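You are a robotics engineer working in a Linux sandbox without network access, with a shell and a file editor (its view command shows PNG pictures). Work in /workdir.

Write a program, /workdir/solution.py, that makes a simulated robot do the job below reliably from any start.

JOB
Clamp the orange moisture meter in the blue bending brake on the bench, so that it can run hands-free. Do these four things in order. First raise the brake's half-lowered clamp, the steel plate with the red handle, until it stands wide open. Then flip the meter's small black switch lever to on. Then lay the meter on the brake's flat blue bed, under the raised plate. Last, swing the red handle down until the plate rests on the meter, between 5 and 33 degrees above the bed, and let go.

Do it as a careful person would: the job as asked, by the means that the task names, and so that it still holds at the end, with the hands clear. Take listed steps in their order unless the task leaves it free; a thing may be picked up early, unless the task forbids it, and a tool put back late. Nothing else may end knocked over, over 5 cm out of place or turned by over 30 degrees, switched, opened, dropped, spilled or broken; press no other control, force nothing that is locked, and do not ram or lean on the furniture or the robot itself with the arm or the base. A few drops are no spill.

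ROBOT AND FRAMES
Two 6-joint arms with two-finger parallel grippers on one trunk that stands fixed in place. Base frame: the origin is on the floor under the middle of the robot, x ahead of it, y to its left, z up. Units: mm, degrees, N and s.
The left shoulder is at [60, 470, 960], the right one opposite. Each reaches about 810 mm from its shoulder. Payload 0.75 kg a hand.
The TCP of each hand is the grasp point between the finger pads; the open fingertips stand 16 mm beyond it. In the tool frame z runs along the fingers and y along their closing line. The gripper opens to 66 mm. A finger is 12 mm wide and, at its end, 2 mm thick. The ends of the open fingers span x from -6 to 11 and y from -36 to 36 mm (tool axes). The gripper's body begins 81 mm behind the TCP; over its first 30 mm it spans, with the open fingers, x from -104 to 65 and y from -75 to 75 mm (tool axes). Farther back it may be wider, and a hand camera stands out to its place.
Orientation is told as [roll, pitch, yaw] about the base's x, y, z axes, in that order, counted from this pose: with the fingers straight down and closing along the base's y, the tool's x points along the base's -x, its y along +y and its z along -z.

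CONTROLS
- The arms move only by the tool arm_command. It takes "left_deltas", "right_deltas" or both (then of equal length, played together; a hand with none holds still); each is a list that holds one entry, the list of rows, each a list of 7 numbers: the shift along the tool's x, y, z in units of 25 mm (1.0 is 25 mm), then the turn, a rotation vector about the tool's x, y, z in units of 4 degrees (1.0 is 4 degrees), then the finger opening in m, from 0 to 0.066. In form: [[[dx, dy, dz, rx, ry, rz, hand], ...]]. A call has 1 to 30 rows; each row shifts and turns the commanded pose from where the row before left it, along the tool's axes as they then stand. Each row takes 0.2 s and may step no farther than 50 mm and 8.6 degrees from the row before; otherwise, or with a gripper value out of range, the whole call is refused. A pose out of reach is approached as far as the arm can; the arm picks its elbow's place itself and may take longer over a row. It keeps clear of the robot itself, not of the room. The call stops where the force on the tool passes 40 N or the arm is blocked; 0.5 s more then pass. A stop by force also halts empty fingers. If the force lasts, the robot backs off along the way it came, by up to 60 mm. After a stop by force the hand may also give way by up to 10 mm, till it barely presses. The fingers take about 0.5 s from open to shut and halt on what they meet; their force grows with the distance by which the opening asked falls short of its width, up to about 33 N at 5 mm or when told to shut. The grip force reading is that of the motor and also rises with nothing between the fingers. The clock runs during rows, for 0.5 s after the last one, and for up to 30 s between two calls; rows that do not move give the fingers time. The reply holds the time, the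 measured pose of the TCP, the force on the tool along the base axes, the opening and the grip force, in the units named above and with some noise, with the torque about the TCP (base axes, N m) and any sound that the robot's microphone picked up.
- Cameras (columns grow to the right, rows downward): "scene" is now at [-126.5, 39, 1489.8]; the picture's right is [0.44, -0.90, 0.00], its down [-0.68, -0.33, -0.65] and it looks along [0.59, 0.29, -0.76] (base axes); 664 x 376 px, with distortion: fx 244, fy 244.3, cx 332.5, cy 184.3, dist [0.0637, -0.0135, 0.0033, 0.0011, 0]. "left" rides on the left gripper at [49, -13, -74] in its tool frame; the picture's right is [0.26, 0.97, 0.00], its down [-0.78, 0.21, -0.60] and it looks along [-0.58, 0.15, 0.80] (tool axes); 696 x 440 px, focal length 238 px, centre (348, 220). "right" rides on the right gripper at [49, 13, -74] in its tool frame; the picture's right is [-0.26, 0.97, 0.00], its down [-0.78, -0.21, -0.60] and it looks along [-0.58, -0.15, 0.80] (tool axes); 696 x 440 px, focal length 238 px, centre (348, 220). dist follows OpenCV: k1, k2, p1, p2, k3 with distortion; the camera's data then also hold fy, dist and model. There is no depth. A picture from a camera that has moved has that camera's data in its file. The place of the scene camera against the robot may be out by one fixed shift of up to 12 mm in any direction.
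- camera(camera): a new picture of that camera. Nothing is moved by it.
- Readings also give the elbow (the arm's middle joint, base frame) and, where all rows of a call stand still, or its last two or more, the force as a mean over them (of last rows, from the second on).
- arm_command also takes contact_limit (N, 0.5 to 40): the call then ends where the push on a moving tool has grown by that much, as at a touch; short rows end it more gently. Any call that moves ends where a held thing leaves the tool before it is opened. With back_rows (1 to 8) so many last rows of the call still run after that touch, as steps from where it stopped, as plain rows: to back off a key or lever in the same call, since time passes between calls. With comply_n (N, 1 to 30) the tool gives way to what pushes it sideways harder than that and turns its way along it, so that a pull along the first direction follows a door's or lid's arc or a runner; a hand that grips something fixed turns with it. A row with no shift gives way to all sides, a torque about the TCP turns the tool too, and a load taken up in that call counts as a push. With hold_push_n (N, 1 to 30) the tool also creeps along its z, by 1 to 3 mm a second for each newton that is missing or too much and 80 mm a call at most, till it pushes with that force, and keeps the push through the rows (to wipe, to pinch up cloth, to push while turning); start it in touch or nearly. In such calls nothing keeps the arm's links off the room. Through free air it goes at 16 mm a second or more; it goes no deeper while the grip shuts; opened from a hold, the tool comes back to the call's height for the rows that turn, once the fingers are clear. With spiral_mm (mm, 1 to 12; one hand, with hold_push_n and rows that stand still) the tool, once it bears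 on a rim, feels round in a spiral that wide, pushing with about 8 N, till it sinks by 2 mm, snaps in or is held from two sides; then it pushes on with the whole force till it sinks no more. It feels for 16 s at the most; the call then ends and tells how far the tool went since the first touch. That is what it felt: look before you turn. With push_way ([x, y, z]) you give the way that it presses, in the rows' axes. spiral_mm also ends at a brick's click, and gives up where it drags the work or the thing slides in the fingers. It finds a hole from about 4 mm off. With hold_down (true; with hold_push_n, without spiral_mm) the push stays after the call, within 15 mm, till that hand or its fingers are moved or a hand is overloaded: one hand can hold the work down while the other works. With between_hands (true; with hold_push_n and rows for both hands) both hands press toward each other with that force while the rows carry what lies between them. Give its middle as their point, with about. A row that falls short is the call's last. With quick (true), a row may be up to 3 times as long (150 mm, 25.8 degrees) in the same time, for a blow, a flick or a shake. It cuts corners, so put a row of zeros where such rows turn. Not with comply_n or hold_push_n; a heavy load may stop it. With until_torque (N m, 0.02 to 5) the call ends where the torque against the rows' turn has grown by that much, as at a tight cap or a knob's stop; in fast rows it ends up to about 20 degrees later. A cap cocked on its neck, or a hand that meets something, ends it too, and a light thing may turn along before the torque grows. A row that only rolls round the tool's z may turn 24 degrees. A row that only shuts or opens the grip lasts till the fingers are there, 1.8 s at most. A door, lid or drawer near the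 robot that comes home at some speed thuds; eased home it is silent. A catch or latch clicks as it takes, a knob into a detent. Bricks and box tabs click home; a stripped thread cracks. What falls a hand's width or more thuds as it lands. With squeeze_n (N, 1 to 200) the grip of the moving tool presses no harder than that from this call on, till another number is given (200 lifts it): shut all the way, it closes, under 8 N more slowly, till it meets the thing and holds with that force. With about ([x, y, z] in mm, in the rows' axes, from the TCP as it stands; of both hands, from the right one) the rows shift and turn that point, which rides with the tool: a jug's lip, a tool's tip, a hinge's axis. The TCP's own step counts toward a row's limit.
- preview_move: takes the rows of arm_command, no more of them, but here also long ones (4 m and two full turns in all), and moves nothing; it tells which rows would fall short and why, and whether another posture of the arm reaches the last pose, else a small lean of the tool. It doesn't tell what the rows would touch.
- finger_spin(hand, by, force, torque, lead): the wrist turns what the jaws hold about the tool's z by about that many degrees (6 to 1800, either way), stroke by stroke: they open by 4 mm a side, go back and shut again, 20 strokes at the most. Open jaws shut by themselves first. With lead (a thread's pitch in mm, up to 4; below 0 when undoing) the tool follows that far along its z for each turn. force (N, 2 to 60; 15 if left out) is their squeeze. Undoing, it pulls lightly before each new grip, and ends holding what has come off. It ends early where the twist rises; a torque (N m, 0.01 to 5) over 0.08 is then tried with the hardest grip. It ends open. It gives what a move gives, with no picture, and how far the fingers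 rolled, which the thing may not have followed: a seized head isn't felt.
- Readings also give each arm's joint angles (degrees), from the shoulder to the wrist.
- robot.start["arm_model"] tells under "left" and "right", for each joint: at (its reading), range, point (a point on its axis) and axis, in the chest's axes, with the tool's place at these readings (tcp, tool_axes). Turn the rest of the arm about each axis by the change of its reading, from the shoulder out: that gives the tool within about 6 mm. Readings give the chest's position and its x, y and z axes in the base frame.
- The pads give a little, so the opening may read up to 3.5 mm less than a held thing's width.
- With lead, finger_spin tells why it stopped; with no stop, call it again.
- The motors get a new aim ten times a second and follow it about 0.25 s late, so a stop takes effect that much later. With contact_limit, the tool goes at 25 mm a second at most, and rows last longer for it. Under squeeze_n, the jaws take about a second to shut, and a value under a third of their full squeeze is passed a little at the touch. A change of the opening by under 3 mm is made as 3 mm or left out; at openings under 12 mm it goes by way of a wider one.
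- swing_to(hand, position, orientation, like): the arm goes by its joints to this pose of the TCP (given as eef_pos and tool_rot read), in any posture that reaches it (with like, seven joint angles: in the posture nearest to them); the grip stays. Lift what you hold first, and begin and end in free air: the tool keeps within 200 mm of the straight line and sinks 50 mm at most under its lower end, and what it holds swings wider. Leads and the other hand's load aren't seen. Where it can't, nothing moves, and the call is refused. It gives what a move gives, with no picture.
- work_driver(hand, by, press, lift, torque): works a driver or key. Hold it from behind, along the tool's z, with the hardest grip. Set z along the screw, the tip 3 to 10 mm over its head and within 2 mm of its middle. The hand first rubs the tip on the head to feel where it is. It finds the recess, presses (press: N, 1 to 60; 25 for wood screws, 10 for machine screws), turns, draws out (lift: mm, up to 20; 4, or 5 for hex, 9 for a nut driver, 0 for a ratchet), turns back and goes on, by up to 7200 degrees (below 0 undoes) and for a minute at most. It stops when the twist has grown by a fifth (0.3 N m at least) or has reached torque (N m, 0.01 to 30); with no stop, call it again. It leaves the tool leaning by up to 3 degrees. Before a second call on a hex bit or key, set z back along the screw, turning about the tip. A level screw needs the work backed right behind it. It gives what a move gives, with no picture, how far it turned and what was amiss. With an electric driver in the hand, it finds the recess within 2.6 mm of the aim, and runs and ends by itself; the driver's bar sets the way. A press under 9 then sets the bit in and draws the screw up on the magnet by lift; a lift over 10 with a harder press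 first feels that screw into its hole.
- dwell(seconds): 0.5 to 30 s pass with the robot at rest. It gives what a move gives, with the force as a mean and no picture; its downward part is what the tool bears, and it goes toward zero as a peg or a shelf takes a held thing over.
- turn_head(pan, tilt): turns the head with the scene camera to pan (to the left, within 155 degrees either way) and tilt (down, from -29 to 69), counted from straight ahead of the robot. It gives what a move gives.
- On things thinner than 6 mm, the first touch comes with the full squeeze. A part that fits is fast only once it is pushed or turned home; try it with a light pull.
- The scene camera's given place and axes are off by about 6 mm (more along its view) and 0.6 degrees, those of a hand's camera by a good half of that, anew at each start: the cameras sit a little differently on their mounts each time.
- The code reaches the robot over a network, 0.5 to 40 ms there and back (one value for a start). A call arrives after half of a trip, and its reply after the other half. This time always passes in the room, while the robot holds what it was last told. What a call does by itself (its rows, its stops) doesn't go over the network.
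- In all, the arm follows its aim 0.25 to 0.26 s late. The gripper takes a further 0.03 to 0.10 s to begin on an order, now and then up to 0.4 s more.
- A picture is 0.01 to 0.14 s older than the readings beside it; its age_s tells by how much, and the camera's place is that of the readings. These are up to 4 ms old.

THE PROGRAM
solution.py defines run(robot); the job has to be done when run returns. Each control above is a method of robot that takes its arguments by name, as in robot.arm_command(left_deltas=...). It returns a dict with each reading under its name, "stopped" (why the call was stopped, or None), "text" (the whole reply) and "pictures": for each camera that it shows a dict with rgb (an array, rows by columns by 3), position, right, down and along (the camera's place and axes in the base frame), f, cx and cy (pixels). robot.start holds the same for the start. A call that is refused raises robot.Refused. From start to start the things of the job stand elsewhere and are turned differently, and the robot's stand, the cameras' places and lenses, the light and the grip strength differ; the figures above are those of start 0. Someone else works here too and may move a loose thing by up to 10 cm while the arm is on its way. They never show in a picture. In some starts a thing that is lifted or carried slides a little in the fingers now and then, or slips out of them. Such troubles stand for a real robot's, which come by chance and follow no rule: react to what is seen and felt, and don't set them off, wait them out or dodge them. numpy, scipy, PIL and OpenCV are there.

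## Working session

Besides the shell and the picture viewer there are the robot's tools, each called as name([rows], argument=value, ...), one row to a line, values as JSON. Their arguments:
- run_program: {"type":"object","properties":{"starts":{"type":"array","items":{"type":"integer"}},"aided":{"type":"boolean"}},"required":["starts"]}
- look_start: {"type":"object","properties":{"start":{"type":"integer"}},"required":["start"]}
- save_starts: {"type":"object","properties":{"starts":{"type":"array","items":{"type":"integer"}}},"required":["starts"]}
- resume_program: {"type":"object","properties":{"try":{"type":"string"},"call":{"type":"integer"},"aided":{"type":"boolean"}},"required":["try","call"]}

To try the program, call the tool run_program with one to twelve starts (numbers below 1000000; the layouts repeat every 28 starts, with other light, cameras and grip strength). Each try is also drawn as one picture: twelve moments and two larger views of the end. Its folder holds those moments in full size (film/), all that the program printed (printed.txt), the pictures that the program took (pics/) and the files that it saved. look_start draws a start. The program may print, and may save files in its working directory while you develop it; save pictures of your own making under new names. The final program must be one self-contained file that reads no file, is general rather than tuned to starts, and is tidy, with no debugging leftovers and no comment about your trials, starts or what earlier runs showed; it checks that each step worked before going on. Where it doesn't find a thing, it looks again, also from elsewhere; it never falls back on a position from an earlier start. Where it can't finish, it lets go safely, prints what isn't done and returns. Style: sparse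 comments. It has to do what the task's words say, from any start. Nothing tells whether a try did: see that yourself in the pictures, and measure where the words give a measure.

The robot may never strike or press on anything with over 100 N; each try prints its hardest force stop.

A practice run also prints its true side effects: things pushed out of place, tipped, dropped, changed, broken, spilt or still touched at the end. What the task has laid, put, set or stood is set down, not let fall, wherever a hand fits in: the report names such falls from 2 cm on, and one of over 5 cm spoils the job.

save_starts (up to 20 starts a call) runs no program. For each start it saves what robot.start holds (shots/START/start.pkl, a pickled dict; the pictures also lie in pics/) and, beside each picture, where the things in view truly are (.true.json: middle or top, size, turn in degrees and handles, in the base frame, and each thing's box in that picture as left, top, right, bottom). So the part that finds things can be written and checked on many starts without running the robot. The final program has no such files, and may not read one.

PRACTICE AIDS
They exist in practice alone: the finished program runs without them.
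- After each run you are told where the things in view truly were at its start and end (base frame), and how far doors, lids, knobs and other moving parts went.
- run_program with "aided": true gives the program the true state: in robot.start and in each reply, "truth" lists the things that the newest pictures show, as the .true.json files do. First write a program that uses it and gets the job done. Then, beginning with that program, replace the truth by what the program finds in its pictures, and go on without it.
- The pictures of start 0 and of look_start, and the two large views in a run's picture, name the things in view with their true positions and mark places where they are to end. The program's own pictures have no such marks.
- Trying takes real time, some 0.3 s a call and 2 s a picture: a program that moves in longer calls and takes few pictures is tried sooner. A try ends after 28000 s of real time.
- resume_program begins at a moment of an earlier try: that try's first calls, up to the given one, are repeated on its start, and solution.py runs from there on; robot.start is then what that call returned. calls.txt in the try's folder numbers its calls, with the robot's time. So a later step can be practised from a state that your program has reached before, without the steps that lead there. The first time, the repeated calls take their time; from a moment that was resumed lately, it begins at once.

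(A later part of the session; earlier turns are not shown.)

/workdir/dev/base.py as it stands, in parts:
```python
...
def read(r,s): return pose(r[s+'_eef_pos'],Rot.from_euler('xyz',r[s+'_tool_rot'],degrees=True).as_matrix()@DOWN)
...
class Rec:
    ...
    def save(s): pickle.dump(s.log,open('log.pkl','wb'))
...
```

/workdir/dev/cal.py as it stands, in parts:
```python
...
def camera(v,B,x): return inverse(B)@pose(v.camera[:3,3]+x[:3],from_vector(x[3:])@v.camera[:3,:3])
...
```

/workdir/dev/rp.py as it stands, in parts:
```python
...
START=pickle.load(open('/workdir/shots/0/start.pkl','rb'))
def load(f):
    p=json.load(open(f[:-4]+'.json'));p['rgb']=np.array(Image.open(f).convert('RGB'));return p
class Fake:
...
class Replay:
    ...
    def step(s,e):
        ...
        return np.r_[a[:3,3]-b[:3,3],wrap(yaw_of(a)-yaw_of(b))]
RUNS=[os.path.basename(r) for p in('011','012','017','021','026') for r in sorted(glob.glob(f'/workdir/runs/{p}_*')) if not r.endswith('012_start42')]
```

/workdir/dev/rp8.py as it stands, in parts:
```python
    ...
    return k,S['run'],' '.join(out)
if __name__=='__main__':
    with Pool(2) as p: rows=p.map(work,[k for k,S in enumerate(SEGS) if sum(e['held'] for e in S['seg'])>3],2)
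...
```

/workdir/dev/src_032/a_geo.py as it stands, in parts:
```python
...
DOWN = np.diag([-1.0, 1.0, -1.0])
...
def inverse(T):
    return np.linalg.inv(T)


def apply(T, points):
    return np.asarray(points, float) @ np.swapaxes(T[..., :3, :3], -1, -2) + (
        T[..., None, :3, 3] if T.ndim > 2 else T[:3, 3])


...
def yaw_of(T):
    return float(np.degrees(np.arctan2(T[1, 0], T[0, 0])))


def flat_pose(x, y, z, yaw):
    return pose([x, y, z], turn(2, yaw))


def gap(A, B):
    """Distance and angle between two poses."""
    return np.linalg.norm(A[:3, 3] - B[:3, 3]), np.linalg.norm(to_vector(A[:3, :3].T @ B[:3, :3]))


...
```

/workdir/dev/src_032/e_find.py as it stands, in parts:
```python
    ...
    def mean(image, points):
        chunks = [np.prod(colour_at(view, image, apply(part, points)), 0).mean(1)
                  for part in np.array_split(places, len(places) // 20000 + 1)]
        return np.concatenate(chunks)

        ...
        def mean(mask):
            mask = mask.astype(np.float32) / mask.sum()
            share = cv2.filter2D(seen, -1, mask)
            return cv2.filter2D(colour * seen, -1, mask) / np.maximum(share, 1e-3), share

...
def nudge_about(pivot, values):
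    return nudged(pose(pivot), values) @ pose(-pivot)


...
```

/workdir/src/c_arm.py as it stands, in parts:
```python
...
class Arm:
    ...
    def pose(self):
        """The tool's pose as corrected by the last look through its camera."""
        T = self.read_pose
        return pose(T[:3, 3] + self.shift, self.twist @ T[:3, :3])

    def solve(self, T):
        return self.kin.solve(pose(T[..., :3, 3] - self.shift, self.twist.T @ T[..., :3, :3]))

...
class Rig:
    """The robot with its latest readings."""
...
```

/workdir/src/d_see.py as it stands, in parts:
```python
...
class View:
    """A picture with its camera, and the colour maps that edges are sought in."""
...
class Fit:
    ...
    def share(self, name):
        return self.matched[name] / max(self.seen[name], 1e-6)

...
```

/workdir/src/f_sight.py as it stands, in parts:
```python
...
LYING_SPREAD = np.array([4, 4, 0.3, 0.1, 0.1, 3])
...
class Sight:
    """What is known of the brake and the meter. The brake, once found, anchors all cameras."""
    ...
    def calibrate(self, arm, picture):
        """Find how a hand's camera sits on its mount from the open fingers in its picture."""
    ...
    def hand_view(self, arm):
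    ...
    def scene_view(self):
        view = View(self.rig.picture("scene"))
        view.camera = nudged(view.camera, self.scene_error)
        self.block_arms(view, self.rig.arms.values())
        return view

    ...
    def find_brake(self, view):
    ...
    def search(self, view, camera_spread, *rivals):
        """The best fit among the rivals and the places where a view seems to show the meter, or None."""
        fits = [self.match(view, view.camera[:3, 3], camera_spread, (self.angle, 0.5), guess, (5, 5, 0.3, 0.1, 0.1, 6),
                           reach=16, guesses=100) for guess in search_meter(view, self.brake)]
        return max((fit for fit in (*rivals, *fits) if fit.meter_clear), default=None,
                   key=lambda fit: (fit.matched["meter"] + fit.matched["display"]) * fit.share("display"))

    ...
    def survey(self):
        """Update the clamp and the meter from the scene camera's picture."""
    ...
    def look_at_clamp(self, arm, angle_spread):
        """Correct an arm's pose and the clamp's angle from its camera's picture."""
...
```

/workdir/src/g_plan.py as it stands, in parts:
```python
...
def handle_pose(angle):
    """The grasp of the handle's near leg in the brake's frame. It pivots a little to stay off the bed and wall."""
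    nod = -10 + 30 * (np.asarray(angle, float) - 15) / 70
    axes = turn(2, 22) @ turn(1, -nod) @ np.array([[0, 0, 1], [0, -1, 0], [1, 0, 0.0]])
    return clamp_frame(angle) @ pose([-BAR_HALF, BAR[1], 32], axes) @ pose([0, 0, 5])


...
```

```bash
cd /workdir && cat src/c_arm.py; cat dev/log.py; cat dev/s.sh
```

```text
# ---------------------------------------------------------------- motion

MM_PER_DEGREE = np.array([9.0, 10.0, 8.0, 3.5, 4.0, 2.0])
# Where each joint comes to rest against its aim, after turning backward and forward, and how that grows with reach.
JOINT_LAG = np.array([[0.18, 2.1, 0.55, -0.2, 0.35, 0.2], [-0.12, -0.1, -0.3, -0.55, -0.05, -0.15]])
LAG_PER_MM = np.array([[0, 0.45, -0.2, 0, 0, 0], [0, 0.14, -0.13, 0, 0, 0]]) / 100
LAG_SHARED = np.array([0.5, 0.3, 0.4, 0.8, 0.8, 0.8])


def route(start, goal, scale, limits, clearance, margins):
    """Shortest path through a random road map that keeps the first margin it can. scale turns states into mm."""
    ends = clearance(np.array([start, goal]))
    rng = np.random.default_rng(0)

    def leg(a, b):
        return np.linspace(a, b, int(np.linalg.norm((b - a) * scale) / 10) + 2)

    def free(states, margin):
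        away = np.linalg.norm((states[:, None] - [start, goal]) * scale, axis=2)
        return clearance(states) >= np.minimum(margin, (ends - 3 + 0.12 * away).min(1))

    if free(leg(start, goal), margins[0]).all():
        return leg(start, goal)
    size = 40 + 0.1 * np.linalg.norm((goal - start) * scale)
    for count, spread, margin in [(200, size, margins[0]), (400, 1.7 * size, margins[0])] + [
            (700, 2.4 * size, margin) for margin in margins[1:]]:
        nodes = start + rng.random((count, 1)) * (goal - start) + rng.normal(size=(count, len(scale))) * spread / scale
        nodes = np.clip(nodes, *limits)
        nodes = np.vstack([start, goal, nodes[free(nodes, margin + 2)]])
        cost = np.linalg.norm((nodes[:, None] - nodes) * scale, axis=2) ** 1.2
        checked = set()
        for _ in range(200):
            before = dijkstra(cost, indices=1, return_predecessors=True)[1]
            if before[0] < 0:
                break
            chain = [0]
            while chain[-1] != 1:
                chain.append(before[chain[-1]])
            legs = list(zip(chain, chain[1:]))
            for a, b in legs:
                if (a, b) not in checked:
                    if not free(leg(nodes[a], nodes[b]), margin).all():
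                        cost[a, b] = cost[b, a] = 0
                        break
                    checked.add((a, b))
            else:
                return np.vstack([leg(nodes[a], nodes[b]) for a, b in legs])
    return None


class Arm:
    """Moves one arm along joint paths, making up for the friction and sag of its joints."""

    def __init__(self, rig, side):
        self.rig, self.side = rig, side
        self.kin = Kinematics(rig.state, side)
        self.aim = self.q
        self.learnt = np.zeros((2, 6))
        self.forward = np.ones(6, bool)
        self.grip = OPEN
        self.shift, self.twist = np.zeros(3), np.eye(3)

    def reading(self, name):
        return self.rig.state[f"{self.side}_{name}"]

    @property
    def q(self):
        return np.delete(self.reading("joint angles"), 2)

    @property
    def read_pose(self):
        axes = Rotation.from_euler("xyz", self.reading("tool_rot"), degrees=True).as_matrix() @ DOWN
        return pose(self.reading("eef_pos"), axes)

    @property
    def pose(self):
        """The tool's pose as corrected by the last look through its camera."""
        T = self.read_pose
        return pose(T[:3, 3] + self.shift, self.twist @ T[:3, :3])

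    def solve(self, T):
        return self.kin.solve(pose(T[..., :3, 3] - self.shift, self.twist.T @ T[..., :3, :3]))

    def spheres(self, q, opening):
        centres, radii = self.kin.spheres(q, opening)
        tcp = self.kin.tool(q)[..., None, :3, 3]
        centres[..., :HAND_SPHERES, :] = tcp + (centres[..., :HAND_SPHERES, :] - tcp) @ self.twist.T
        return centres + self.shift, radii

    def lag(self, q):
        reach = np.linalg.norm((self.kin.links(q)[1] - self.kin.shoulder)[:2])
        lag = JOINT_LAG + LAG_PER_MM * (max(reach, 200) - 450) + self.learnt
        return np.maximum(lag[0], lag[1]), lag[1]

    def send(self, aims, rest=0):
        """Command these joint angles, a row each; tells why the arm stopped short, if it did."""
        poses = self.kin.tool(np.vstack([self.aim, *aims]))
        rows = []
        for step in inverse(poses[:-1]) @ poses[1:]:
            distance, angle = gap(np.eye(4), step)
            parts = line(np.eye(4), step, 24.0) if distance > 48 or angle > 8.2 else [np.eye(4), step]
            for a, b in zip(parts, parts[1:]):
                d = inverse(a) @ b
                rows.append([*d[:3, 3] / 25, *to_vector(d[:3, :3]) / 4])
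        rows = [[*map(float, row), self.grip / 1000] for row in rows + [[0] * 6] * rest]
        for i in range(0, len(rows), 30):
            reply = self.rig.call("arm_command", **{f"{self.side}_deltas": [rows[i:i + 30]]})
            stop = reply["stopped"] or next((key for key in reply if "out of reach" in key), None)
            if stop:
                for arm in self.rig.arms.values() if reply["stopped"] else [self]:
                    arm.aim = arm.q
                return stop
        self.aim = np.vstack([self.aim, *aims])[-1]
        return None

    def follow(self, path, pace, free=True, start=None):
        """Run along a joint path by `pace` mm a row (one value, or one a point). Only free air teaches the lag."""
        before = self.q
        path = np.vstack([before if start is None else start, path])
        steps = np.linalg.norm(np.diff(path, axis=0) * MM_PER_DEGREE, axis=1)
        rows = np.r_[0, np.cumsum(steps / pace)]
        stations = np.linspace(0, rows[-1], int(rows[-1]) + 2)
        path = np.stack([np.interp(stations, rows, joint) for joint in path.T], 1)
        self.learnt *= np.exp(-steps.sum() / 600)
        aims, extreme = [], path[0]
        for q in path[1:]:
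            moves = (np.abs(q - extreme) * MM_PER_DEGREE > 0.7) | ((q > extreme) == self.forward)
            self.forward = np.where(moves, q > extreme, self.forward)
            extreme = np.where(moves, q, extreme)
            aims.append(q - np.where(~self.forward, *self.lag(q)))
        stop = self.send(aims, rest=int(free))
        if free and not stop:
            share = np.where([~self.forward, self.forward], 1.0, LAG_SHARED * (np.abs(self.q - before) > 0.35))
            self.learnt = np.clip(self.learnt + share * np.clip(self.q - path[-1], -1, 1), -1.5, 1.5)
        return stop

    def trace(self, poses, pace, free=True, start=None):
        """Run along tool poses."""
        path, room = self.solve(poses)
        if room.min() < -5.5 or np.abs(np.diff(np.vstack([self.q, path]), axis=0)).max() > 40:
            raise Trouble(f"the {self.side} arm can't reach")
        return self.follow(path, pace, free, None if start is None else self.solve(start)[0])

    def straight(self, goal, pace=14.0, within=np.inf):
        """Move the tool straight through free air, and trim till it is `within` so many mm of the goal.

        At long reach the joints' friction alone can set off the force stop, so it goes on while it gains ground.
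        """
        trims = 0
        for _ in range(14):
            before = gap(self.pose, goal)[0]
            stop = self.trace(line(self.pose, goal)[1:], pace)
            trims += not stop
            if gap(self.pose, goal)[0] > before - 2 if stop else trims > 2 or max(gap(self.pose, goal)) < within:
                break
        return stop

    def press(self, goal, pace):
        """Move the tool straight toward a pose where it may meet something."""
        return self.trace(line(self.pose, goal)[1:], pace, free=False)

    def relax(self, share=1.0):
        """Take the push out of the joints."""
        most, least = self.lag(self.q)
        slack = np.clip(self.q - self.aim, 0.8 * least + 0.2 * most, 0.2 * least + 0.8 * most)
        self.send([self.aim + share * (self.q - slack - self.aim)])

        self.grip = opening
        self.send([], rest=5)
        return self.reading("opening")


class Rig:
    """The robot with its latest readings."""

    def __init__(self, robot):
        self.robot, self.state, self.heard = robot, dict(robot.start), ""
        self.arms = {side: Arm(self, side) for side in SIDES}

    def call(self, name, **arguments):
        try:
            reply = getattr(self.robot, name)(**arguments)
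        except self.robot.Refused as refusal:
            raise Trouble(f"{name} was refused ({refusal})") from refusal
        self.state.update(reply)
        self.heard += str(reply.get("heard", ""))
        return reply

    def picture(self, camera):
        return self.call("camera", camera=camera)["pictures"][camera]
import pickle,traceback,time
from PIL import Image,ImageDraw
np.set_printoptions(precision=1,suppress=True,linewidth=190)
LOG=[];LOOKS=[];LOGF=open('dbg.txt','w')
def dbg(*a): print(len(LOG),*a,file=LOGF,flush=True)
_call=Rig.call
def call(self,name,**kw):
    r=_call(self,name,**kw);LOG.append((name,kw,{k:v for k,v in r.items() if k!='pictures'}))
    if name=='arm_command':
        s='left' if 'left_deltas' in kw else 'right';arm=self.arms[s]
        extra=[f'{k}={v}' for k,v in r.items() if not k.startswith(('left_','right_','chest','head','left joints','right joints','stops so')) and k not in('time_s','text','stopped','truth','pictures','taken')]
        dbg(' ',s[0],'n',len(kw[s+'_deltas'][0]),'t',r['time_s'],'at',arm.pose[:3,3],'F',np.array(r[s+'_force']).round().astype(int),'o',r[s+'_opening'],(r['stopped'] or '')[:90],*extra)
    return r
Rig.call=call
_edges=View.edges;_gather=Fit.gather
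def edges(self,kind,pixels,*a):
    self.px.append(pixels);return _edges(self,kind,pixels,*a)
def gather(self,reach):
    self.view.px=[np.zeros((0,2))];r=_gather(self,reach);self.pixels=np.concatenate(self.view.px);return r
View.edges=edges;Fit.gather=gather
def overlay(view,px,name):
    a=(255*(view.rgb/255)**.75).astype('uint8');a[(view.blocked>0)&(a[...,2]<220),2]+=25;im=Image.fromarray(a);im=im.resize((im.width*2,im.height*2),Image.BICUBIC);d=ImageDraw.Draw(im)
    for p in (px+.5)*2: d.rectangle([*(p-.6),*(p+.6)],fill='lime')
    im.save(f'fit_{len(LOG):03d}_{name}.jpg',quality=85)
def true_of(name):
    for t in (LOG[-1][2].get('truth') or []):
        if t['name']==name: return t
def desc(T,B): L=inverse(B)@T;return '(%.1f,%.1f,%.1f|%.1f)'%(*L[:3,3],yaw_of(L))
def truth_text():
    m,w,c=(true_of(n) for n in('moisture meter','moisture meter power switch','flashing brake clamp'));o=''
    if c: dbg.piv=np.array(c['pivot'])-[0,0,121];o+=' TRUE a%.1f'%c['now']
    if m and hasattr(dbg,'piv'): o+=' TRUE '+desc(flat_pose(*m['centre'][:2],m['foot_top_z'][0],m['yaw'])@pose([0,-6.5,0]),pose(dbg.piv))+' tilt%s'%m['tilt']
    if w: o+=' TRUE sw%.0f'%(w['now']-25)
    return o
_look=Sight.look
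def look(self,arm,held=None,*a,**k):
    t=time.process_time();f=_look(self,arm,held,*a,**k);v=f.view
    overlay(v,getattr(f,'pixels',np.zeros((0,2))),arm.side)
    LOOKS.append((len(LOG),arm.side,f.camera,f.meter,f.meter_clear,self.brake,self.angle,np.packbits(v.blocked>0),true_of('moisture meter power switch')))
    rel='' if self.meter is None else inverse(self.meter)@arm.pose
    dbg('LOOK',arm.side[0],'held' if held is not None else '',f.values[:6],' '.join('%s %d/%.2f'%(n[:2],f.seen[n],f.share(n)) for n in f.seen),'a%.1f'%self.angle,'' if self.meter is None else desc(self.meter,self.brake)+' tcp '+str(rel[:3,3])+' t%.0f'%np.degrees(np.arcsin(rel[1,2])),'' if f.meter_clear else 'NOMETER','ON' if self.lit else 'off',truth_text());return f
Sight.look=look
_lc=Sight.look_at_clamp
def look_at_clamp(self,arm,*a):
    f=_lc(self,arm,*a);v=f.view
    overlay(v,getattr(f,'pixels',np.zeros((0,2))),arm.side)
    LOOKS.append((len(LOG),arm.side,f.camera,f.meter,f.meter_clear,self.brake,self.angle,np.packbits(v.blocked>0),true_of('moisture meter power switch')))
    dbg('CLOOK',arm.side[0],f.values[:6],' '.join('%s %d/%.2f'%(n[:2],f.seen[n],f.share(n)) for n in f.seen),'a%.1f'%self.angle,'' if f.clamp_clear else 'NOCLAMP',truth_text());return f
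Sight.look_at_clamp=look_at_clamp
_survey=Sight.survey
def survey(self):
    r=_survey(self);overlay(r.view,r.pixels,'scene');dbg('SURVEY',r.meter_clear,' '.join('%s %d/%.2f'%(n[:2],r.seen[n],r.share(n)) for n in r.seen),'a%.1f'%self.angle,'' if self.meter is None else desc(self.meter,self.brake),truth_text() if LOG else '');return r
Sight.survey=survey
def traced(name):
    fn=getattr(Job,name)
    def w(self,*a,**k):
        dbg('==',name,*[x.side if isinstance(x,Arm) else (desc(x,self.sight.brake) if x[2,3]>500 else 'g%.0f t%.0f c%+d'%(x[1,3],np.degrees(np.arcsin(x[1,2])),np.sign(x[1,0]))) if isinstance(x,np.ndarray) else x for x in a if not callable(x)])
        try: return fn(self,*a,**k)
        except Exception as e: dbg('!!',name,repr(e));raise
    setattr(Job,name,w)
for n in('swing','carry','tow','flip','take','set_down','stroke','let_go','find_meter','lower_clamp'): traced(n)
_run=run
def run(robot):
    try: _run(robot)
    finally: pickle.dump(LOG,open('log.pkl','wb'));pickle.dump(LOOKS,open('looks.pkl','wb'))
#!/bin/bash
# usage: s.sh RUNDIR [from] [to]  : compact log
awk -v a=${2:-0} -v b=${3:-9999} '$1>=a && $1<=b' /workdir/runs/$1/dbg.txt | sed -e 's/stopped in row/STOP/; s/(.* hand): the force on the tool passed its limit at/F/; s/(the readings are.*//; s/ lever None//; s/TRUE a85.0 //; s/ TRUE sw/ sw/; s/cl 0\/0.00 //; s/  */ /g' | cut -c1-230
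```

```bash
cd /workdir && cat > dev/clean.py <<'EOF'
exec(open('/workdir/dev/rp.py').read())
_R=Replay('035_start218');nominal={}
for side,arm in _R.rig.arms.items():
    e=next(e for e in _R.ev if e.get('side')==side);_R.rig.state=dict(e['state']);nominal[side]=inverse(arm.read_pose)@View(load(e['file'])).camera
for e in _R.ev:
    if e['i']<=25: _R.step(e)
parked=dict(_R.rig.state)
class Clean:
    def __init__(s,run):
        s.d=f'/workdir/runs/{run}/pics/';s.rig=Rig(Fake());s.sight=Sight(s.rig);s.rig.picture=lambda c:load(s.file)
        for side,arm in s.rig.arms.items():
            s.at(f'000_{side}.png');s.sight.calibrate(arm,load(s.file))
        s.rig.state=dict(START);s.file=s.d+'001_scene.png';assert s.sight.find_brake(s.sight.scene_view())
        s.file=s.d+'002_scene.png';s.sight.survey()
    def at(s,f,opening=66):
        s.file=s.d+f;s.rig.state=dict(parked);side=f[4:-4]
        if side=='scene': return
        arm=s.rig.arms[side];T=View(load(s.file)).camera@inverse(nominal[side])
        s.rig.state.update({side+'_eef_pos':T[:3,3],side+'_tool_rot':Rotation.from_matrix(T[:3,:3]@DOWN).as_euler('xyz',degrees=True),side+'_joint angles':np.insert(arm.kin.solve(T)[0],2,0),side+'_opening':opening})
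        return arm
EOF
cat > dev/k3.py <<'EOF'
exec(open('/workdir/dev/clean.py').read())
C=Clean('037_start308');sight=C.sight
_m=Sight.match
def match(self,*a,**k):
    f=_m(self,*a,**k)
    print('     m',f.values[:7],' '.join('%s %d/%.2f'%(n[:2],f.seen[n],f.share(n)) for n in f.seen),'score %.1f sur %.1f'%(f.score,f.surprise),f.clamp_clear);return f
Sight.match=match
for f in('009_left.png','011_left.png'):
    print(f);sight.look_at_clamp(C.at(f),2)
sight.angle=85
print('027');sight.look_at_clamp(C.at('027_left.png'),5)
true_brake=pose([570,225,860])
print(sight.brake[:3,3],yaw_of(sight.brake))
sight.meter=flat_pose(*apply(sight.brake,[-45,-135,0])[:2],sight.brake[2,3]+100,-55)
C.at('216_scene.png');sight.survey();print(inverse(sight.brake)@sight.meter)
sight.looked_from['left']=np.zeros(6)
for f in('213','219','226','233','240','242'):
    print(f);arm=C.at(f+'_left.png');fit=sight.look_at_clamp(arm,2);print(fit.clamp_clear,arm.shift,(inverse(sight.brake@handle_pose(85))@arm.pose)[:3,3])
EOF
python3 dev/k3.py; cat runs/036_*/dbg.txt runs/035_*/dbg.txt | grep CLOOK | head -50 | cut -c1-200
```

```text
009_left.png
     m [ 9.1  9.8 -3.5 -1.2  1.5  0.8 35. ] be 39/0.54 br 352/0.64 cl 252/0.52 me 48/0.66 di 31/0.67 score 170.9 sur 1.6 True
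011_left.png
     m [ 1.   0.7 -0.3 -0.5 -0.1  0.1 35.3] be 40/0.87 br 342/0.65 cl 243/0.53 me 22/0.50 di 31/0.82 score 168.6 sur 0.4 True
027
     m [-1.9 -4.2 -0.9  0.4 -0.3  0.9 83.6] be 0/0.00 br 341/0.57 cl 211/0.52 me 0/0.00 di 0/0.00 score 121.4 sur 0.7 True
[578.1 234.4 860.7] -0.10860358997629903
     m [ 0.4 -0.7  1.4 -0.   0.   0.1 85.7] be 56/0.77 br 204/0.76 cl 90/0.78 me 20/0.88 di 10/0.55 score 112.2 sur 4.7 True
     m [ 0.1 -0.1  0.1  0.   0.  -0.  85.6] be 56/0.77 br 203/0.75 cl 90/0.77 me 20/0.88 di 10/0.64 score 115.8 sur 0.9 True
     m [ 0.1 -0.1  0.1  0.   0.   0.  85.7] be 56/0.77 br 197/0.74 cl 90/0.77 me 22/0.26 di 11/0.23 score 105.2 sur 2.2 True
     m [ 0.1 -0.1  0.1  0.   0.   0.  85.6] be 56/0.77 br 206/0.74 cl 90/0.77 me 23/0.24 di 9/0.09 score 109.2 sur 0.4 True
[[   0.6    0.8    0.   -49. ]
 [  -0.8    0.6    0.  -145.3]
 [   0.     0.     1.   100. ]
 [   0.     0.     0.     1. ]]
213
     m [-1.5  0.5  0.4  0.2  0.1 -0.1 84.3] be 3/0.60 br 255/0.41 cl 198/0.61 me 73/0.65 di 24/0.55 score 115.7 sur 0.4 False
     m [-0.6  0.9 -4.9 -0.2  0.7 -0.7 84.3] be 3/0.46 br 258/0.41 cl 197/0.63 me 73/0.64 di 24/0.55 score 116.2 sur 0.6 False
     m [-8.3 -6.9  4.5  2.2  1.  -0.1 84.3] be 3/0.39 br 259/0.42 cl 197/0.62 me 73/0.64 di 24/0.55 score 115.7 sur 1.5 False
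     m [15.6 -3.9  7.7  4.1  0.6  0.4 81.4] be 12/0.06 br 258/0.48 cl 205/0.62 me 76/0.49 di 25/0.54 score 112.4 sur 9.2 True
     m [ -3.2 -12.3  -0.4   0.5   0.7  -0.8  81.4] be 12/0.07 br 259/0.48 cl 205/0.61 me 76/0.49 di 25/0.54 score 114.4 sur 6.9 True
     m [-5.2 -0.8  4.8  1.6  0.7 -0.4 84.4] be 3/0.63 br 258/0.42 cl 197/0.62 me 73/0.64 di 24/0.55 score 116.3 sur 0.9 False
False [ 8.3  6.3 -4.7] [ -1.2  -6.7 -88. ]
219
     m [ 0.3  0.6 -0.6  0.2 -0.3 -0.1 84.4] be 6/0.61 br 264/0.41 cl 196/0.63 me 72/0.66 di 24/0.56 score 119.0 sur 0.4 False
     m [-0.9  0.9 -4.5 -0.2  0.9 -0.6 84.4] be 6/0.62 br 264/0.41 cl 196/0.63 me 72/0.66 di 24/0.56 score 118.7 sur 0.6 False
     m [-9.  -6.8  4.9  2.2  1.1 -0.1 84.4] be 6/0.62 br 264/0.41 cl 196/0.63 me 72/0.66 di 24/0.56 score 117.9 sur 1.6 False
     m [12.5 -2.4  9.8  3.6  1.1  0.5 82.1] be 13/0.04 br 257/0.47 cl 196/0.61 me 74/0.56 di 25/0.51 score 111.2 sur 7.2 True
     m [ -4.4 -12.2   0.4   0.5   1.   -0.9  81.4] be 15/0.05 br 261/0.48 cl 195/0.64 me 76/0.49 di 25/0.54 score 113.4 sur 7.0 True
     m [-6.2 -0.8  5.3  1.6  0.8 -0.4 84.4] be 6/0.62 br 264/0.41 cl 196/0.63 me 72/0.66 di 24/0.56 score 118.1 sur 1.0 False
False [ 8.3  6.3 -4.7] [ -2.2  -7.4 -88.1]
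226
     m [-0.2  0.5 -0.2  0.1 -0.2 -0.1 84.2] be 5/0.48 br 259/0.41 cl 198/0.61 me 73/0.65 di 24/0.57 score 116.1 sur 0.4 False
     m [-0.4  0.9 -4.7 -0.1  0.9 -0.7 84.2] be 5/0.60 br 258/0.43 cl 197/0.60 me 73/0.65 di 24/0.56 score 117.0 sur 0.6 True
     m [-8.9 -6.7  4.8  2.2  1.1 -0.1 84.3] be 5/0.60 br 258/0.43 cl 197/0.60 me 73/0.65 di 24/0.57 score 116.2 sur 1.6 True
     m [12.4 -2.3  9.7  3.6  1.1  0.5 82. ] be 12/0.09 br 254/0.47 cl 200/0.61 me 75/0.57 di 25/0.52 score 112.6 sur 7.1 True
     m [  0.8 -11.7  -1.3   0.3   0.7  -0.7  82.1] be 12/0.00 br 258/0.49 cl 197/0.59 me 77/0.50 di 25/0.55 score 113.8 sur 4.1 True
     m [-6.2 -0.7  5.2  1.6  0.8 -0.4 84.3] be 5/0.60 br 257/0.43 cl 197/0.61 me 73/0.65 di 24/0.56 score 117.1 sur 1.0 True
True [ 8.7  6.8 -5.3] [ -1.2  -6.9 -87.9]
233
     m [ 0.  -1.  -0.1  0.2 -0.1  0.  83.9] be 3/0.62 br 259/0.41 cl 200/0.60 me 73/0.66 di 24/0.55 score 115.9 sur 0.3 False
     m [-0.2 -0.3 -0.9  0.   0.3 -0.1 83.6] be 3/0.56 br 260/0.42 cl 200/0.59 me 73/0.66 di 24/0.56 score 115.9 sur 0.5 False
     m [-1.9 -1.   1.   0.6  0.3 -0.1 83.8] be 3/0.61 br 260/0.42 cl 200/0.59 me 73/0.65 di 24/0.55 score 115.2 sur 1.2 False
     m [ 3.1  0.5  1.9  0.3  0.3  0.1 83.7] be 3/0.40 br 260/0.41 cl 200/0.60 me 73/0.65 di 24/0.55 score 113.8 sur 2.0 False
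     m [-0.6 -1.4  0.2 -0.7  0.3 -0.2 83.7] be 3/0.56 br 259/0.41 cl 200/0.59 me 73/0.65 di 24/0.55 score 114.6 sur 1.1 False
     m [-1.3  0.   1.   0.4  0.2 -0.1 83.7] be 3/0.58 br 259/0.42 cl 200/0.59 me 73/0.65 di 24/0.55 score 115.3 sur 0.8 False
False [ 8.7  6.8 -5.3] [ -1.1  -5.8 -87.2]
240
     m [-0.  -0.   0.   0.1  0.  -0.1 84.2] be 6/0.64 br 266/0.44 cl 207/0.60 me 72/0.66 di 24/0.55 score 122.7 sur 0.2 True
     m [-0.1  0.2 -1.  -0.   0.3 -0.2 84.3] be 6/0.63 br 267/0.43 cl 207/0.60 me 72/0.67 di 24/0.54 score 122.3 sur 0.4 True
     m [-1.9 -1.4  1.   0.6  0.3 -0.  84.3] be 6/0.65 br 267/0.44 cl 196/0.62 me 72/0.66 di 24/0.55 score 120.7 sur 1.4 True
     m [ 1.8  0.3  2.3  0.5  0.4  0.1 84. ] be 6/0.59 br 267/0.42 cl 207/0.61 me 72/0.66 di 24/0.55 score 119.6 sur 1.5 False
     m [-0.5 -1.5  0.2 -0.7  0.4 -0.2 84.3] be 6/0.63 br 269/0.44 cl 207/0.60 me 72/0.66 di 24/0.54 score 122.3 sur 1.1 True
     m [-1.3 -0.1  1.1  0.5  0.2 -0.1 84.3] be 6/0.64 br 266/0.44 cl 196/0.62 me 72/0.66 di 24/0.54 score 120.9 sur 0.7 True
True [ 8.7  6.8 -5.2] [ -0.8  -7.9 -86.9]
242
     m [-6.1  2.1  2.3  0.9  0.3 -0.2 84. ] be 1/0.00 br 243/0.57 cl 220/0.57 me 92/0.58 di 28/0.54 score 127.9 sur 5.1 True
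True [ 2.6  8.8 -3. ] [  2.2   1.6 -50.8]
7 CLOOK l [19.  -9.3  3.5  0.3  0.1 -2.1] be 34/0.62 br 363/0.70 cl 281/0.58 me 39/0.61 di 27/0.80 a35.4   TRUE a35.0 TRUE (-101.8,-223.5,0.0|178.0) tilt0 TRUE sw-25
9 CLOOK l [ 0.7 -0.5 -1.3 -0.2  0.1 -0.1] be 29/0.97 br 358/0.70 cl 237/0.55 me 24/0.64 di 23/0.87 a35.3   TRUE a35.0 TRUE (-101.8,-223.5,0.0|178.0) tilt0 TRUE sw-25
21 CLOOK l [-0.9 -2.5  1.   0.7 -0.2  0.5] be 0/0.00 br 363/0.59 cl 206/0.57 me 0/0.00 di 0/0.00 a83.3   TRUE a85.0 TRUE (-101.8,-223.5,0.0|178.0) tilt0 TRUE sw-25
172 CLOOK l [-0.9  0.6 -4.4 -0.1  1.  -0.6] be 0/0.00 br 231/0.46 cl 211/0.59 me 68/0.65 di 25/0.58 a83.8   TRUE a85.0 TRUE (-58.6,-137.2,100.0|-60.0) tilt0 TRUE sw25
174 CLOOK l [-3.   1.6  0.5  1.7 -0.4 -0.6] be 0/0.00 br 236/0.58 cl 214/0.62 me 87/0.52 di 29/0.56 a83.5   TRUE a85.0 TRUE (-58.6,-137.2,100.0|-60.0) tilt0 TRUE sw25
185 CLOOK l [ 4.2 -0.  -1.8 -2.   0.6 -0.3] be 30/0.65 br 352/0.67 cl 265/0.55 me 32/0.56 di 2/0.87 a17.7   TRUE a17.9 TRUE (-58.6,-137.2,100.0|-60.0) tilt0 TRUE sw25
7 CLOOK l [ 7.  22.3 -7.9 -1.5  3.6  2.9] be 42/0.78 br 370/0.72 cl 235/0.60 me 30/0.80 di 20/0.82 a35.5   TRUE a35.0 TRUE (-195.9,-227.4,0.0|-114.0) tilt0 TRUE sw-25
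9 CLOOK l [ 2.2  1.  -0.8 -0.3 -0.2  0.1] be 40/0.83 br 359/0.75 cl 244/0.57 me 7/0.83 di 0/0.00 a35.0   TRUE a35.0 TRUE (-195.9,-227.4,0.0|-114.0) tilt0 TRUE sw-25
21 CLOOK l [-3.7 -5.1  0.   0.3 -0.1  0.4] be 0/0.00 br 378/0.65 cl 212/0.59 me 0/0.00 di 0/0.00 a83.6   TRUE a85.0 TRUE (-195.9,-227.4,0.0|-114.0) tilt0 TRUE sw-25
123 CLOOK l [ -7.7  15.9 -15.1   2.4   0.    0.9] be 16/0.04 br 348/0.65 cl 205/0.59 me 77/0.50 di 26/0.49 a83.1   TRUE a85.0 TRUE (-60.2,-146.1,100.0|-20.0) tilt0 TRUE sw25
125 CLOOK l [ 8.2 -4.5 -0.1  0.9  1.  -0.1] be 0/0.00 br 271/0.52 cl 216/0.63 me 80/0.46 di 37/0.44 a81.4   TRUE a85.0 TRUE (-60.2,-146.1,100.0|-20.0) tilt0 TRUE sw25
137 CLOOK l [ 5.7  6.  -1.1 -2.4  0.2  0.2] be 25/0.51 br 357/0.72 cl 268/0.60 me 35/0.78 di 2/0.34 a18.7   TRUE a18.9 TRUE (-60.2,-147.1,100.0|-20.0) tilt0 TRUE sw25
7 CLOOK l [-15.9 -20.3   6.9   4.1  -0.9  -4.9] be 49/0.80 br 363/0.72 cl 265/0.61 me 36/0.81 di 0/0.00 a35.1   TRUE a35.0 TRUE (-219.3,-122.5,0.0|-3.0) tilt0 TRUE sw-25
9 CLOOK l [ 2.1 -1.3 -1.1  0.2  0.1 -0. ] be 40/0.94 br 360/0.72 cl 242/0.60 me 5/0.87 di 0/0.00 a34.8   TRUE a35.0 TRUE (-219.3,-122.5,0.0|-3.0) tilt0 TRUE sw-25
21 CLOOK l [ 0.  -1.3  2.   0.3  0.2  0.1] be 0/0.00 br 416/0.56 cl 208/0.62 me 0/0.00 di 0/0.00 a83.2   TRUE a85.0 TRUE (-219.3,-122.5,0.0|-3.0) tilt0 TRUE sw-25
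92 CLOOK l [-2.7 -8.4  5.7  2.7  3.3  0.9] be 0/0.00 br 274/0.54 cl 219/0.71 me 69/0.70 di 23/0.60 a84.9   TRUE a85.0 TRUE (-48.7,-145.9,100.0|-25.0) tilt0 TRUE sw25
94 CLOOK l [-3.1 -3.3  1.3  2.6  0.  -0.3] be 0/0.00 br 293/0.59 cl 212/0.62 me 88/0.49 di 29/0.49 a83.0   TRUE a85.0 TRUE (-48.7,-145.9,100.0|-25.0) tilt0 TRUE sw25
105 CLOOK l [ 1.7  1.3 -2.4 -2.2  0.  -0.2] be 30/0.73 br 372/0.70 cl 262/0.58 me 27/0.73 di 2/0.28 a18.9   TRUE a19.1 TRUE (-48.7,-145.9,100.0|-25.0) tilt0 TRUE sw25
7 CLOOK l [18.3 23.5  4.1  5.7  1.1  0.2] be 40/0.77 br 354/0.75 cl 233/0.64 me 30/0.75 di 17/0.93 a35.1   TRUE a35.0 TRUE (-209.8,-170.4,0.0|11.0) tilt0 TRUE sw-25
9 CLOOK l [ 1.1  0.9 -0.5 -0.2  0.  -0.3] be 41/0.91 br 351/0.73 cl 243/0.57 me 12/0.83 di 3/0.65 a35.2   TRUE a35.0 TRUE (-209.8,-170.4,0.0|11.0) tilt0 TRUE sw-25
21 CLOOK l [-1.  -2.4 -1.4  0.1  0.3  0.2] be 0/0.00 br 336/0.65 cl 207/0.61 me 0/0.00 di 0/0.00 a84.2   TRUE a85.0 TRUE (-209.8,-170.4,0.0|11.0) tilt0 TRUE sw-25
177 CLOOK l [-1.   0.5 -4.4 -0.1  0.9 -0.6] be 0/0.00 br 211/0.50 cl 193/0.73 me 67/0.67 di 24/0.61 a83.7   TRUE a85.0 TRUE (-49.6,-138.2,100.0|-60.0) tilt0 TRUE sw25
179 CLOOK l [-2.5  1.2  1.1  1.7 -0.2 -0.6] be 0/0.00 br 228/0.63 cl 210/0.65 me 87/0.54 di 27/0.57 a83.3   TRUE a85.0 TRUE (-49.6,-138.2,100.0|-60.0) tilt0 TRUE sw25
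191 CLOOK l [ 5.2  1.1 -1.7 -1.9 -0.2  0. ] be 29/0.63 br 364/0.71 cl 265/0.59 me 28/0.57 di 0/0.70 a17.4   TRUE a17.6 TRUE (-49.6,-138.2,100.0|-60.0) tilt0 TRUE sw25
7 CLOOK l [ 9.1  4.2 -6.1 -1.1  1.6  1.1] be 39/0.57 br 386/0.60 cl 261/0.52 me 48/0.63 di 31/0.67 a35.1   TRUE a35.0 TRUE (-144.9,-245.6,0.0|-66.0) tilt0 TRUE sw-25
9 CLOOK l [ 0.6  1.5 -0.1 -0.5 -0.1  0. ] be 39/0.84 br 371/0.64 cl 248/0.54 me 22/0.37 di 30/0.81 a35.8   TRUE a35.0 TRUE (-144.9,-245.6,0.0|-66.0) tilt0 TRUE sw-25
21 CLOOK l [ 1.8  0.8 -2.5 -2.3  1.1 -0.2] be 0/0.00 br 443/0.52 cl 214/0.50 me 0/0.00 di 0/0.00 a83.0   TRUE a85.0 TRUE (-144.9,-245.6,0.0|-66.0) tilt0 TRUE sw-25
121 CLOOK l [-1.7  3.5 -6.1 -0.2 -0.8  0.6] be 0/0.00 br 312/0.59 cl 203/0.51 me 73/0.64 di 24/0.48 a83.1   TRUE a85.0 TRUE (-55.8,-144.8,100.0|-26.0) tilt0 TRUE sw25
124 CLOOK l [ 0.3  2.8  3.9  2.1  0.2 -0.1] be 0/0.00 br 292/0.54 cl 211/0.57 me 87/0.52 di 31/0.44 a83.5   TRUE a85.0 TRUE (-55.8,-144.8,100.0|-26.0) tilt0 TRUE sw25
136 CLOOK l [ 7.4  0.3 -0.9 -1.6  0.5 -0.1] be 23/0.60 br 376/0.64 cl 266/0.55 me 26/0.67 di 0/0.00 a19.4   TRUE a19.4 TRUE (-55.8,-144.8,100.0|-26.0) tilt0 TRUE sw25
7 CLOOK l [ 4.5 -1.8  0.1  0.   0.3  0.8] be 44/0.78 br 388/0.71 cl 279/0.60 me 46/0.46 di 43/0.83 a35.2   TRUE a35.0 TRUE (-176.3,-230.6,0.0|-31.0) tilt0 TRUE sw-25
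9 CLOOK l [ 0.7  0.4 -1.3 -0.5 -0.1 -0. ] be 40/0.85 br 370/0.72 cl 247/0.56 me 19/0.34 di 13/0.81 a35.2   TRUE a35.0 TRUE (-176.3,-230.6,0.0|-31.0) tilt0 TRUE sw-25
21 CLOOK l [-1.6 -3.3  0.5  0.7 -0.2  0.5] be 0/0.00 br 440/0.58 cl 214/0.56 me 0/0.00 di 0/0.00 a83.7   TRUE a85.0 TRUE (-176.3,-230.6,0.0|-31.0) tilt0 TRUE sw-25
129 CLOOK l [ 1.2 -0.7 -2.4 -0.2 -0.3  0.5] be 0/0.00 br 305/0.62 cl 221/0.58 me 73/0.69 di 24/0.54 a83.0   TRUE a85.0 TRUE (-47.7,-146.9,100.0|-25.0) tilt0 TRUE sw25
131 CLOOK l [ 1.5  2.4  0.2 -0.4  0.1 -0.4] be 0/0.00 br 328/0.53 cl 216/0.58 me 86/0.60 di 29/0.59 a83.3   TRUE a85.0 TRUE (-47.7,-146.9,100.0|-25.0) tilt0 TRUE sw25
142 CLOOK l [ 1.6  2.2 -1.  -0.3  0.1 -0.4] be 28/0.70 br 374/0.70 cl 269/0.59 me 23/0.63 di 2/0.46 a18.8   TRUE a19.0 TRUE (-47.7,-146.9,100.0|-25.0) tilt0 TRUE sw25
7 CLOOK l [-7.4 25.1 -6.4 -0.8  2.3  2.3] be 43/0.82 br 380/0.67 cl 223/0.56 me 46/0.55 di 8/0.74 a35.1   TRUE a35.0 TRUE (-173.8,-230.9,0.0|160.0) tilt0 TRUE sw-25
9 CLOOK l [ 1.2  1.8 -0.2 -0.5 -0.1 -0.2] be 40/0.49 br 374/0.71 cl 240/0.58 me 23/0.62 di 0/0.00 a35.5   TRUE a35.0 TRUE (-173.8,-230.9,0.0|160.0) tilt0 TRUE sw-25
21 CLOOK l [-10.2   0.6   2.1   0.7   0.    0.4] be 0/0.00 br 406/0.58 cl 227/0.58 me 0/0.00 di 0/0.00 a85.8   TRUE a85.0 TRUE (-173.8,-230.9,0.0|160.0) tilt0 TRUE sw-25
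165 CLOOK l [ 2.1  5.6 -7.6  0.7 -0.9  1.9] be 3/0.47 br 308/0.54 cl 203/0.60 me 70/0.67 di 23/0.56 a83.9   TRUE a85.0 TRUE (-39.3,-145.8,100.0|-54.0) tilt0 TRUE sw25
167 CLOOK l [-6.6  0.8  2.3 -0.   0.5 -0.3] be 3/0.30 br 279/0.58 cl 215/0.59 me 83/0.61 di 25/0.61 a84.5   TRUE a85.0 TRUE (-39.3,-145.8,100.0|-54.0) tilt0 TRUE sw25
178 CLOOK l [ 7.9 -0.6 -2.  -0.9  0.1 -0.3] be 19/0.69 br 384/0.70 cl 271/0.58 me 19/0.65 di 0/0.00 a16.8   TRUE a16.9 TRUE (-39.3,-145.7,100.0|-55.0) tilt0 TRUE sw25
7 CLOOK l [  4.7  12.1 -14.2  -0.6   3.8   2. ] be 44/0.64 br 364/0.69 cl 242/0.53 me 36/0.71 di 28/0.81 a35.5   TRUE a35.0 TRUE (-196.5,-232.9,0.0|-91.0) tilt0 TRUE sw-25
9 CLOOK l [ 1.4 -0.2 -1.  -0.1 -0.2  0.3] be 6/0.70 br 360/0.69 cl 241/0.56 me 10/0.82 di 0/0.00 a34.7   TRUE a35.0 TRUE (-196.5,-232.9,0.0|-91.0) tilt0 TRUE sw-25
21 CLOOK l [-3.2 -4.6  0.8  0.1 -0.2  0.4] be 0/0.00 br 359/0.60 cl 213/0.55 me 0/0.00 di 0/0.00 a83.7   TRUE a85.0 TRUE (-196.5,-232.9,0.0|-91.0) tilt0 TRUE sw-25
162 CLOOK l [ -5.6  14.6 -11.7   2.8  -0.9   2. ] be 13/0.09 br 236/0.51 cl 206/0.63 me 81/0.62 di 26/0.45 a84.2   TRUE a85.0 TRUE (-61.7,-146.9,100.0|-25.0) tilt0 TRUE sw25
164 CLOOK l [ 3.7 -2.6 -0.7  0.4 -0.3 -0.1] be 0/0.00 br 217/0.56 cl 217/0.57 me 75/0.46 di 35/0.47 a82.6   TRUE a85.0 TRUE (-61.7,-146.9,100.0|-25.0) tilt0 TRUE sw25
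176 CLOOK l [ 6.8  3.4 -1.7 -1.8  0.4 -0.1] be 26/0.67 br 357/0.68 cl 270/0.58 me 37/0.70 di 3/0.37 a18.7   TRUE a18.9 TRUE (-61.7,-146.9,100.0|-25.0) tilt0 TRUE sw25
7 CLOOK l [18.5 24.   4.   5.7  1.1  0.1] be 41/0.77 br 346/0.75 cl 231/0.64 me 32/0.70 di 18/0.92 a35.1   TRUE a35.0 TRUE (-209.8,-170.4,0.0|11.0) tilt0 TRUE sw-25
9 CLOOK l [ 0.4 -0.1 -1.  -0.3 -0.2 -0.1] be 41/0.84 br 352/0.73 cl 235/0.60 me 11/0.89 di 2/0.88 a34.9   TRUE a35.0 TRUE (-209.8,-170.4,0.0|11.0) tilt0 TRUE sw-25
```

```bash
cd /workdir && cat > dev/k4.py <<'EOF'
exec(open('/workdir/dev/rp.py').read())
from multiprocessing import Pool
runs=[os.path.basename(r) for p in('026','036') for r in sorted(glob.glob(f'/workdir/runs/{p}_*'))]
def one(run):
    out=[]
    try: R=Replay(run)
    except Exception as e: return out
    sight=R.sight;rng=np.random.default_rng(1)
    for e in R.ev:
        f=R.step(e)
        if e['kind']!='CLOOK': continue
        arm=R.rig.arms[e['side']];out.append((0,f.share('brake'),f.share('clamp'),0,0,sight.angle))
        if not f.clamp_clear: continue
        view=sight.hand_view(arm);tcp=arm.pose[:3,3];cam=view.camera
        for k in range(5):
            j=rng.normal(size=6)*np.repeat([22,6],3);view.camera=nudge_about(tcp,j)@cam
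            g=sight.match(view,tcp,np.array([6,1.7]),(sight.angle,2),sight.meter,LYING_SPREAD,reach=36,guesses=300)
            tool=g.camera@inverse(sight.mounts[arm.side][1])
            H=lambda a:(sight.brake@handle_pose(a))[:3,3]
            err=np.linalg.norm(apply(inverse(tool),H(g.angle))-apply(inverse(arm.pose),H(sight.angle)))
            out.append((1,g.share('brake'),g.share('clamp'),err,gap(tool,arm.pose)[1],sight.angle))
    return out
if __name__=='__main__':
    with Pool(os.cpu_count()) as p: r=np.array([x for o in p.map(one,runs) for x in o])
    np.save('/workdir/dev/k4.npy',r)
EOF
nproc; ls -d runs/026_* runs/036_* | wc -l; time timeout 570 python3 dev/k4.py
python3 - <<'EOF'
import numpy as np,glob,re
np.set_printoptions(precision=2,suppress=True,linewidth=180)
v=[]
for f in glob.glob('/workdir/runs/0[1-3]*/dbg.txt'):
    for l in open(f):
        m=re.search(r'CLOOK.*br (\d+)/([\d.]+) cl (\d+)/([\d.]+)',l)
        if m: v.append([float(m.group(2)),float(m.group(4))])
v=np.array(v);print(len(v),'br',np.percentile(v[:,0],[0,1,5,50]),'cl',np.percentile(v[:,1],[0,1,5,50]),'sum',np.percentile(v.sum(1),[0,1,5,50]))
r=np.load('/workdir/dev/k4.npy');w=r[r[:,0]==1]
for lo,hi in((0,4),(4,8),(8,14),(14,999)):
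    s=w[(w[:,3]>=lo)&(w[:,3]<hi)];b,c=s[:,1],s[:,2]
    print(lo,hi,len(s),'old',((b>.42)&(c>.45)).mean().round(2),'sum.92',((b>.35)&(c>.42)&(b+c>.92)).mean().round(2),'sum.95',((b>.35)&(c>.42)&(b+c>.95)).mean().round(2),'br',np.percentile(b,[50,90,100]),'cl',np.percentile(c,[50,90,100]))
EOF
```

```text
2
16
477 br [0.42 0.46 0.5  0.65] cl [0.32 0.49 0.53 0.58] sum [0.99 1.04 1.08 1.22]
0 4 136 old 0.94 sum.92 0.95 sum.95 0.95 br [0.65 0.72 0.76] cl [0.57 0.62 0.69]
4 8 25 old 0.4 sum.92 0.6 sum.95 0.6 br [0.55 0.62 0.65] cl [0.45 0.59 0.63]
8 14 31 old 0.29 sum.92 0.42 sum.95 0.32 br [0.41 0.57 0.65] cl [0.46 0.56 0.64]
14 999 268 old 0.01 sum.92 0.0 sum.95 0.0 br [0.32 0.57 0.68] cl [0.25 0.38 0.52]
real	6m51.444s
user	11m49.448s
sys	0m14.131s
```

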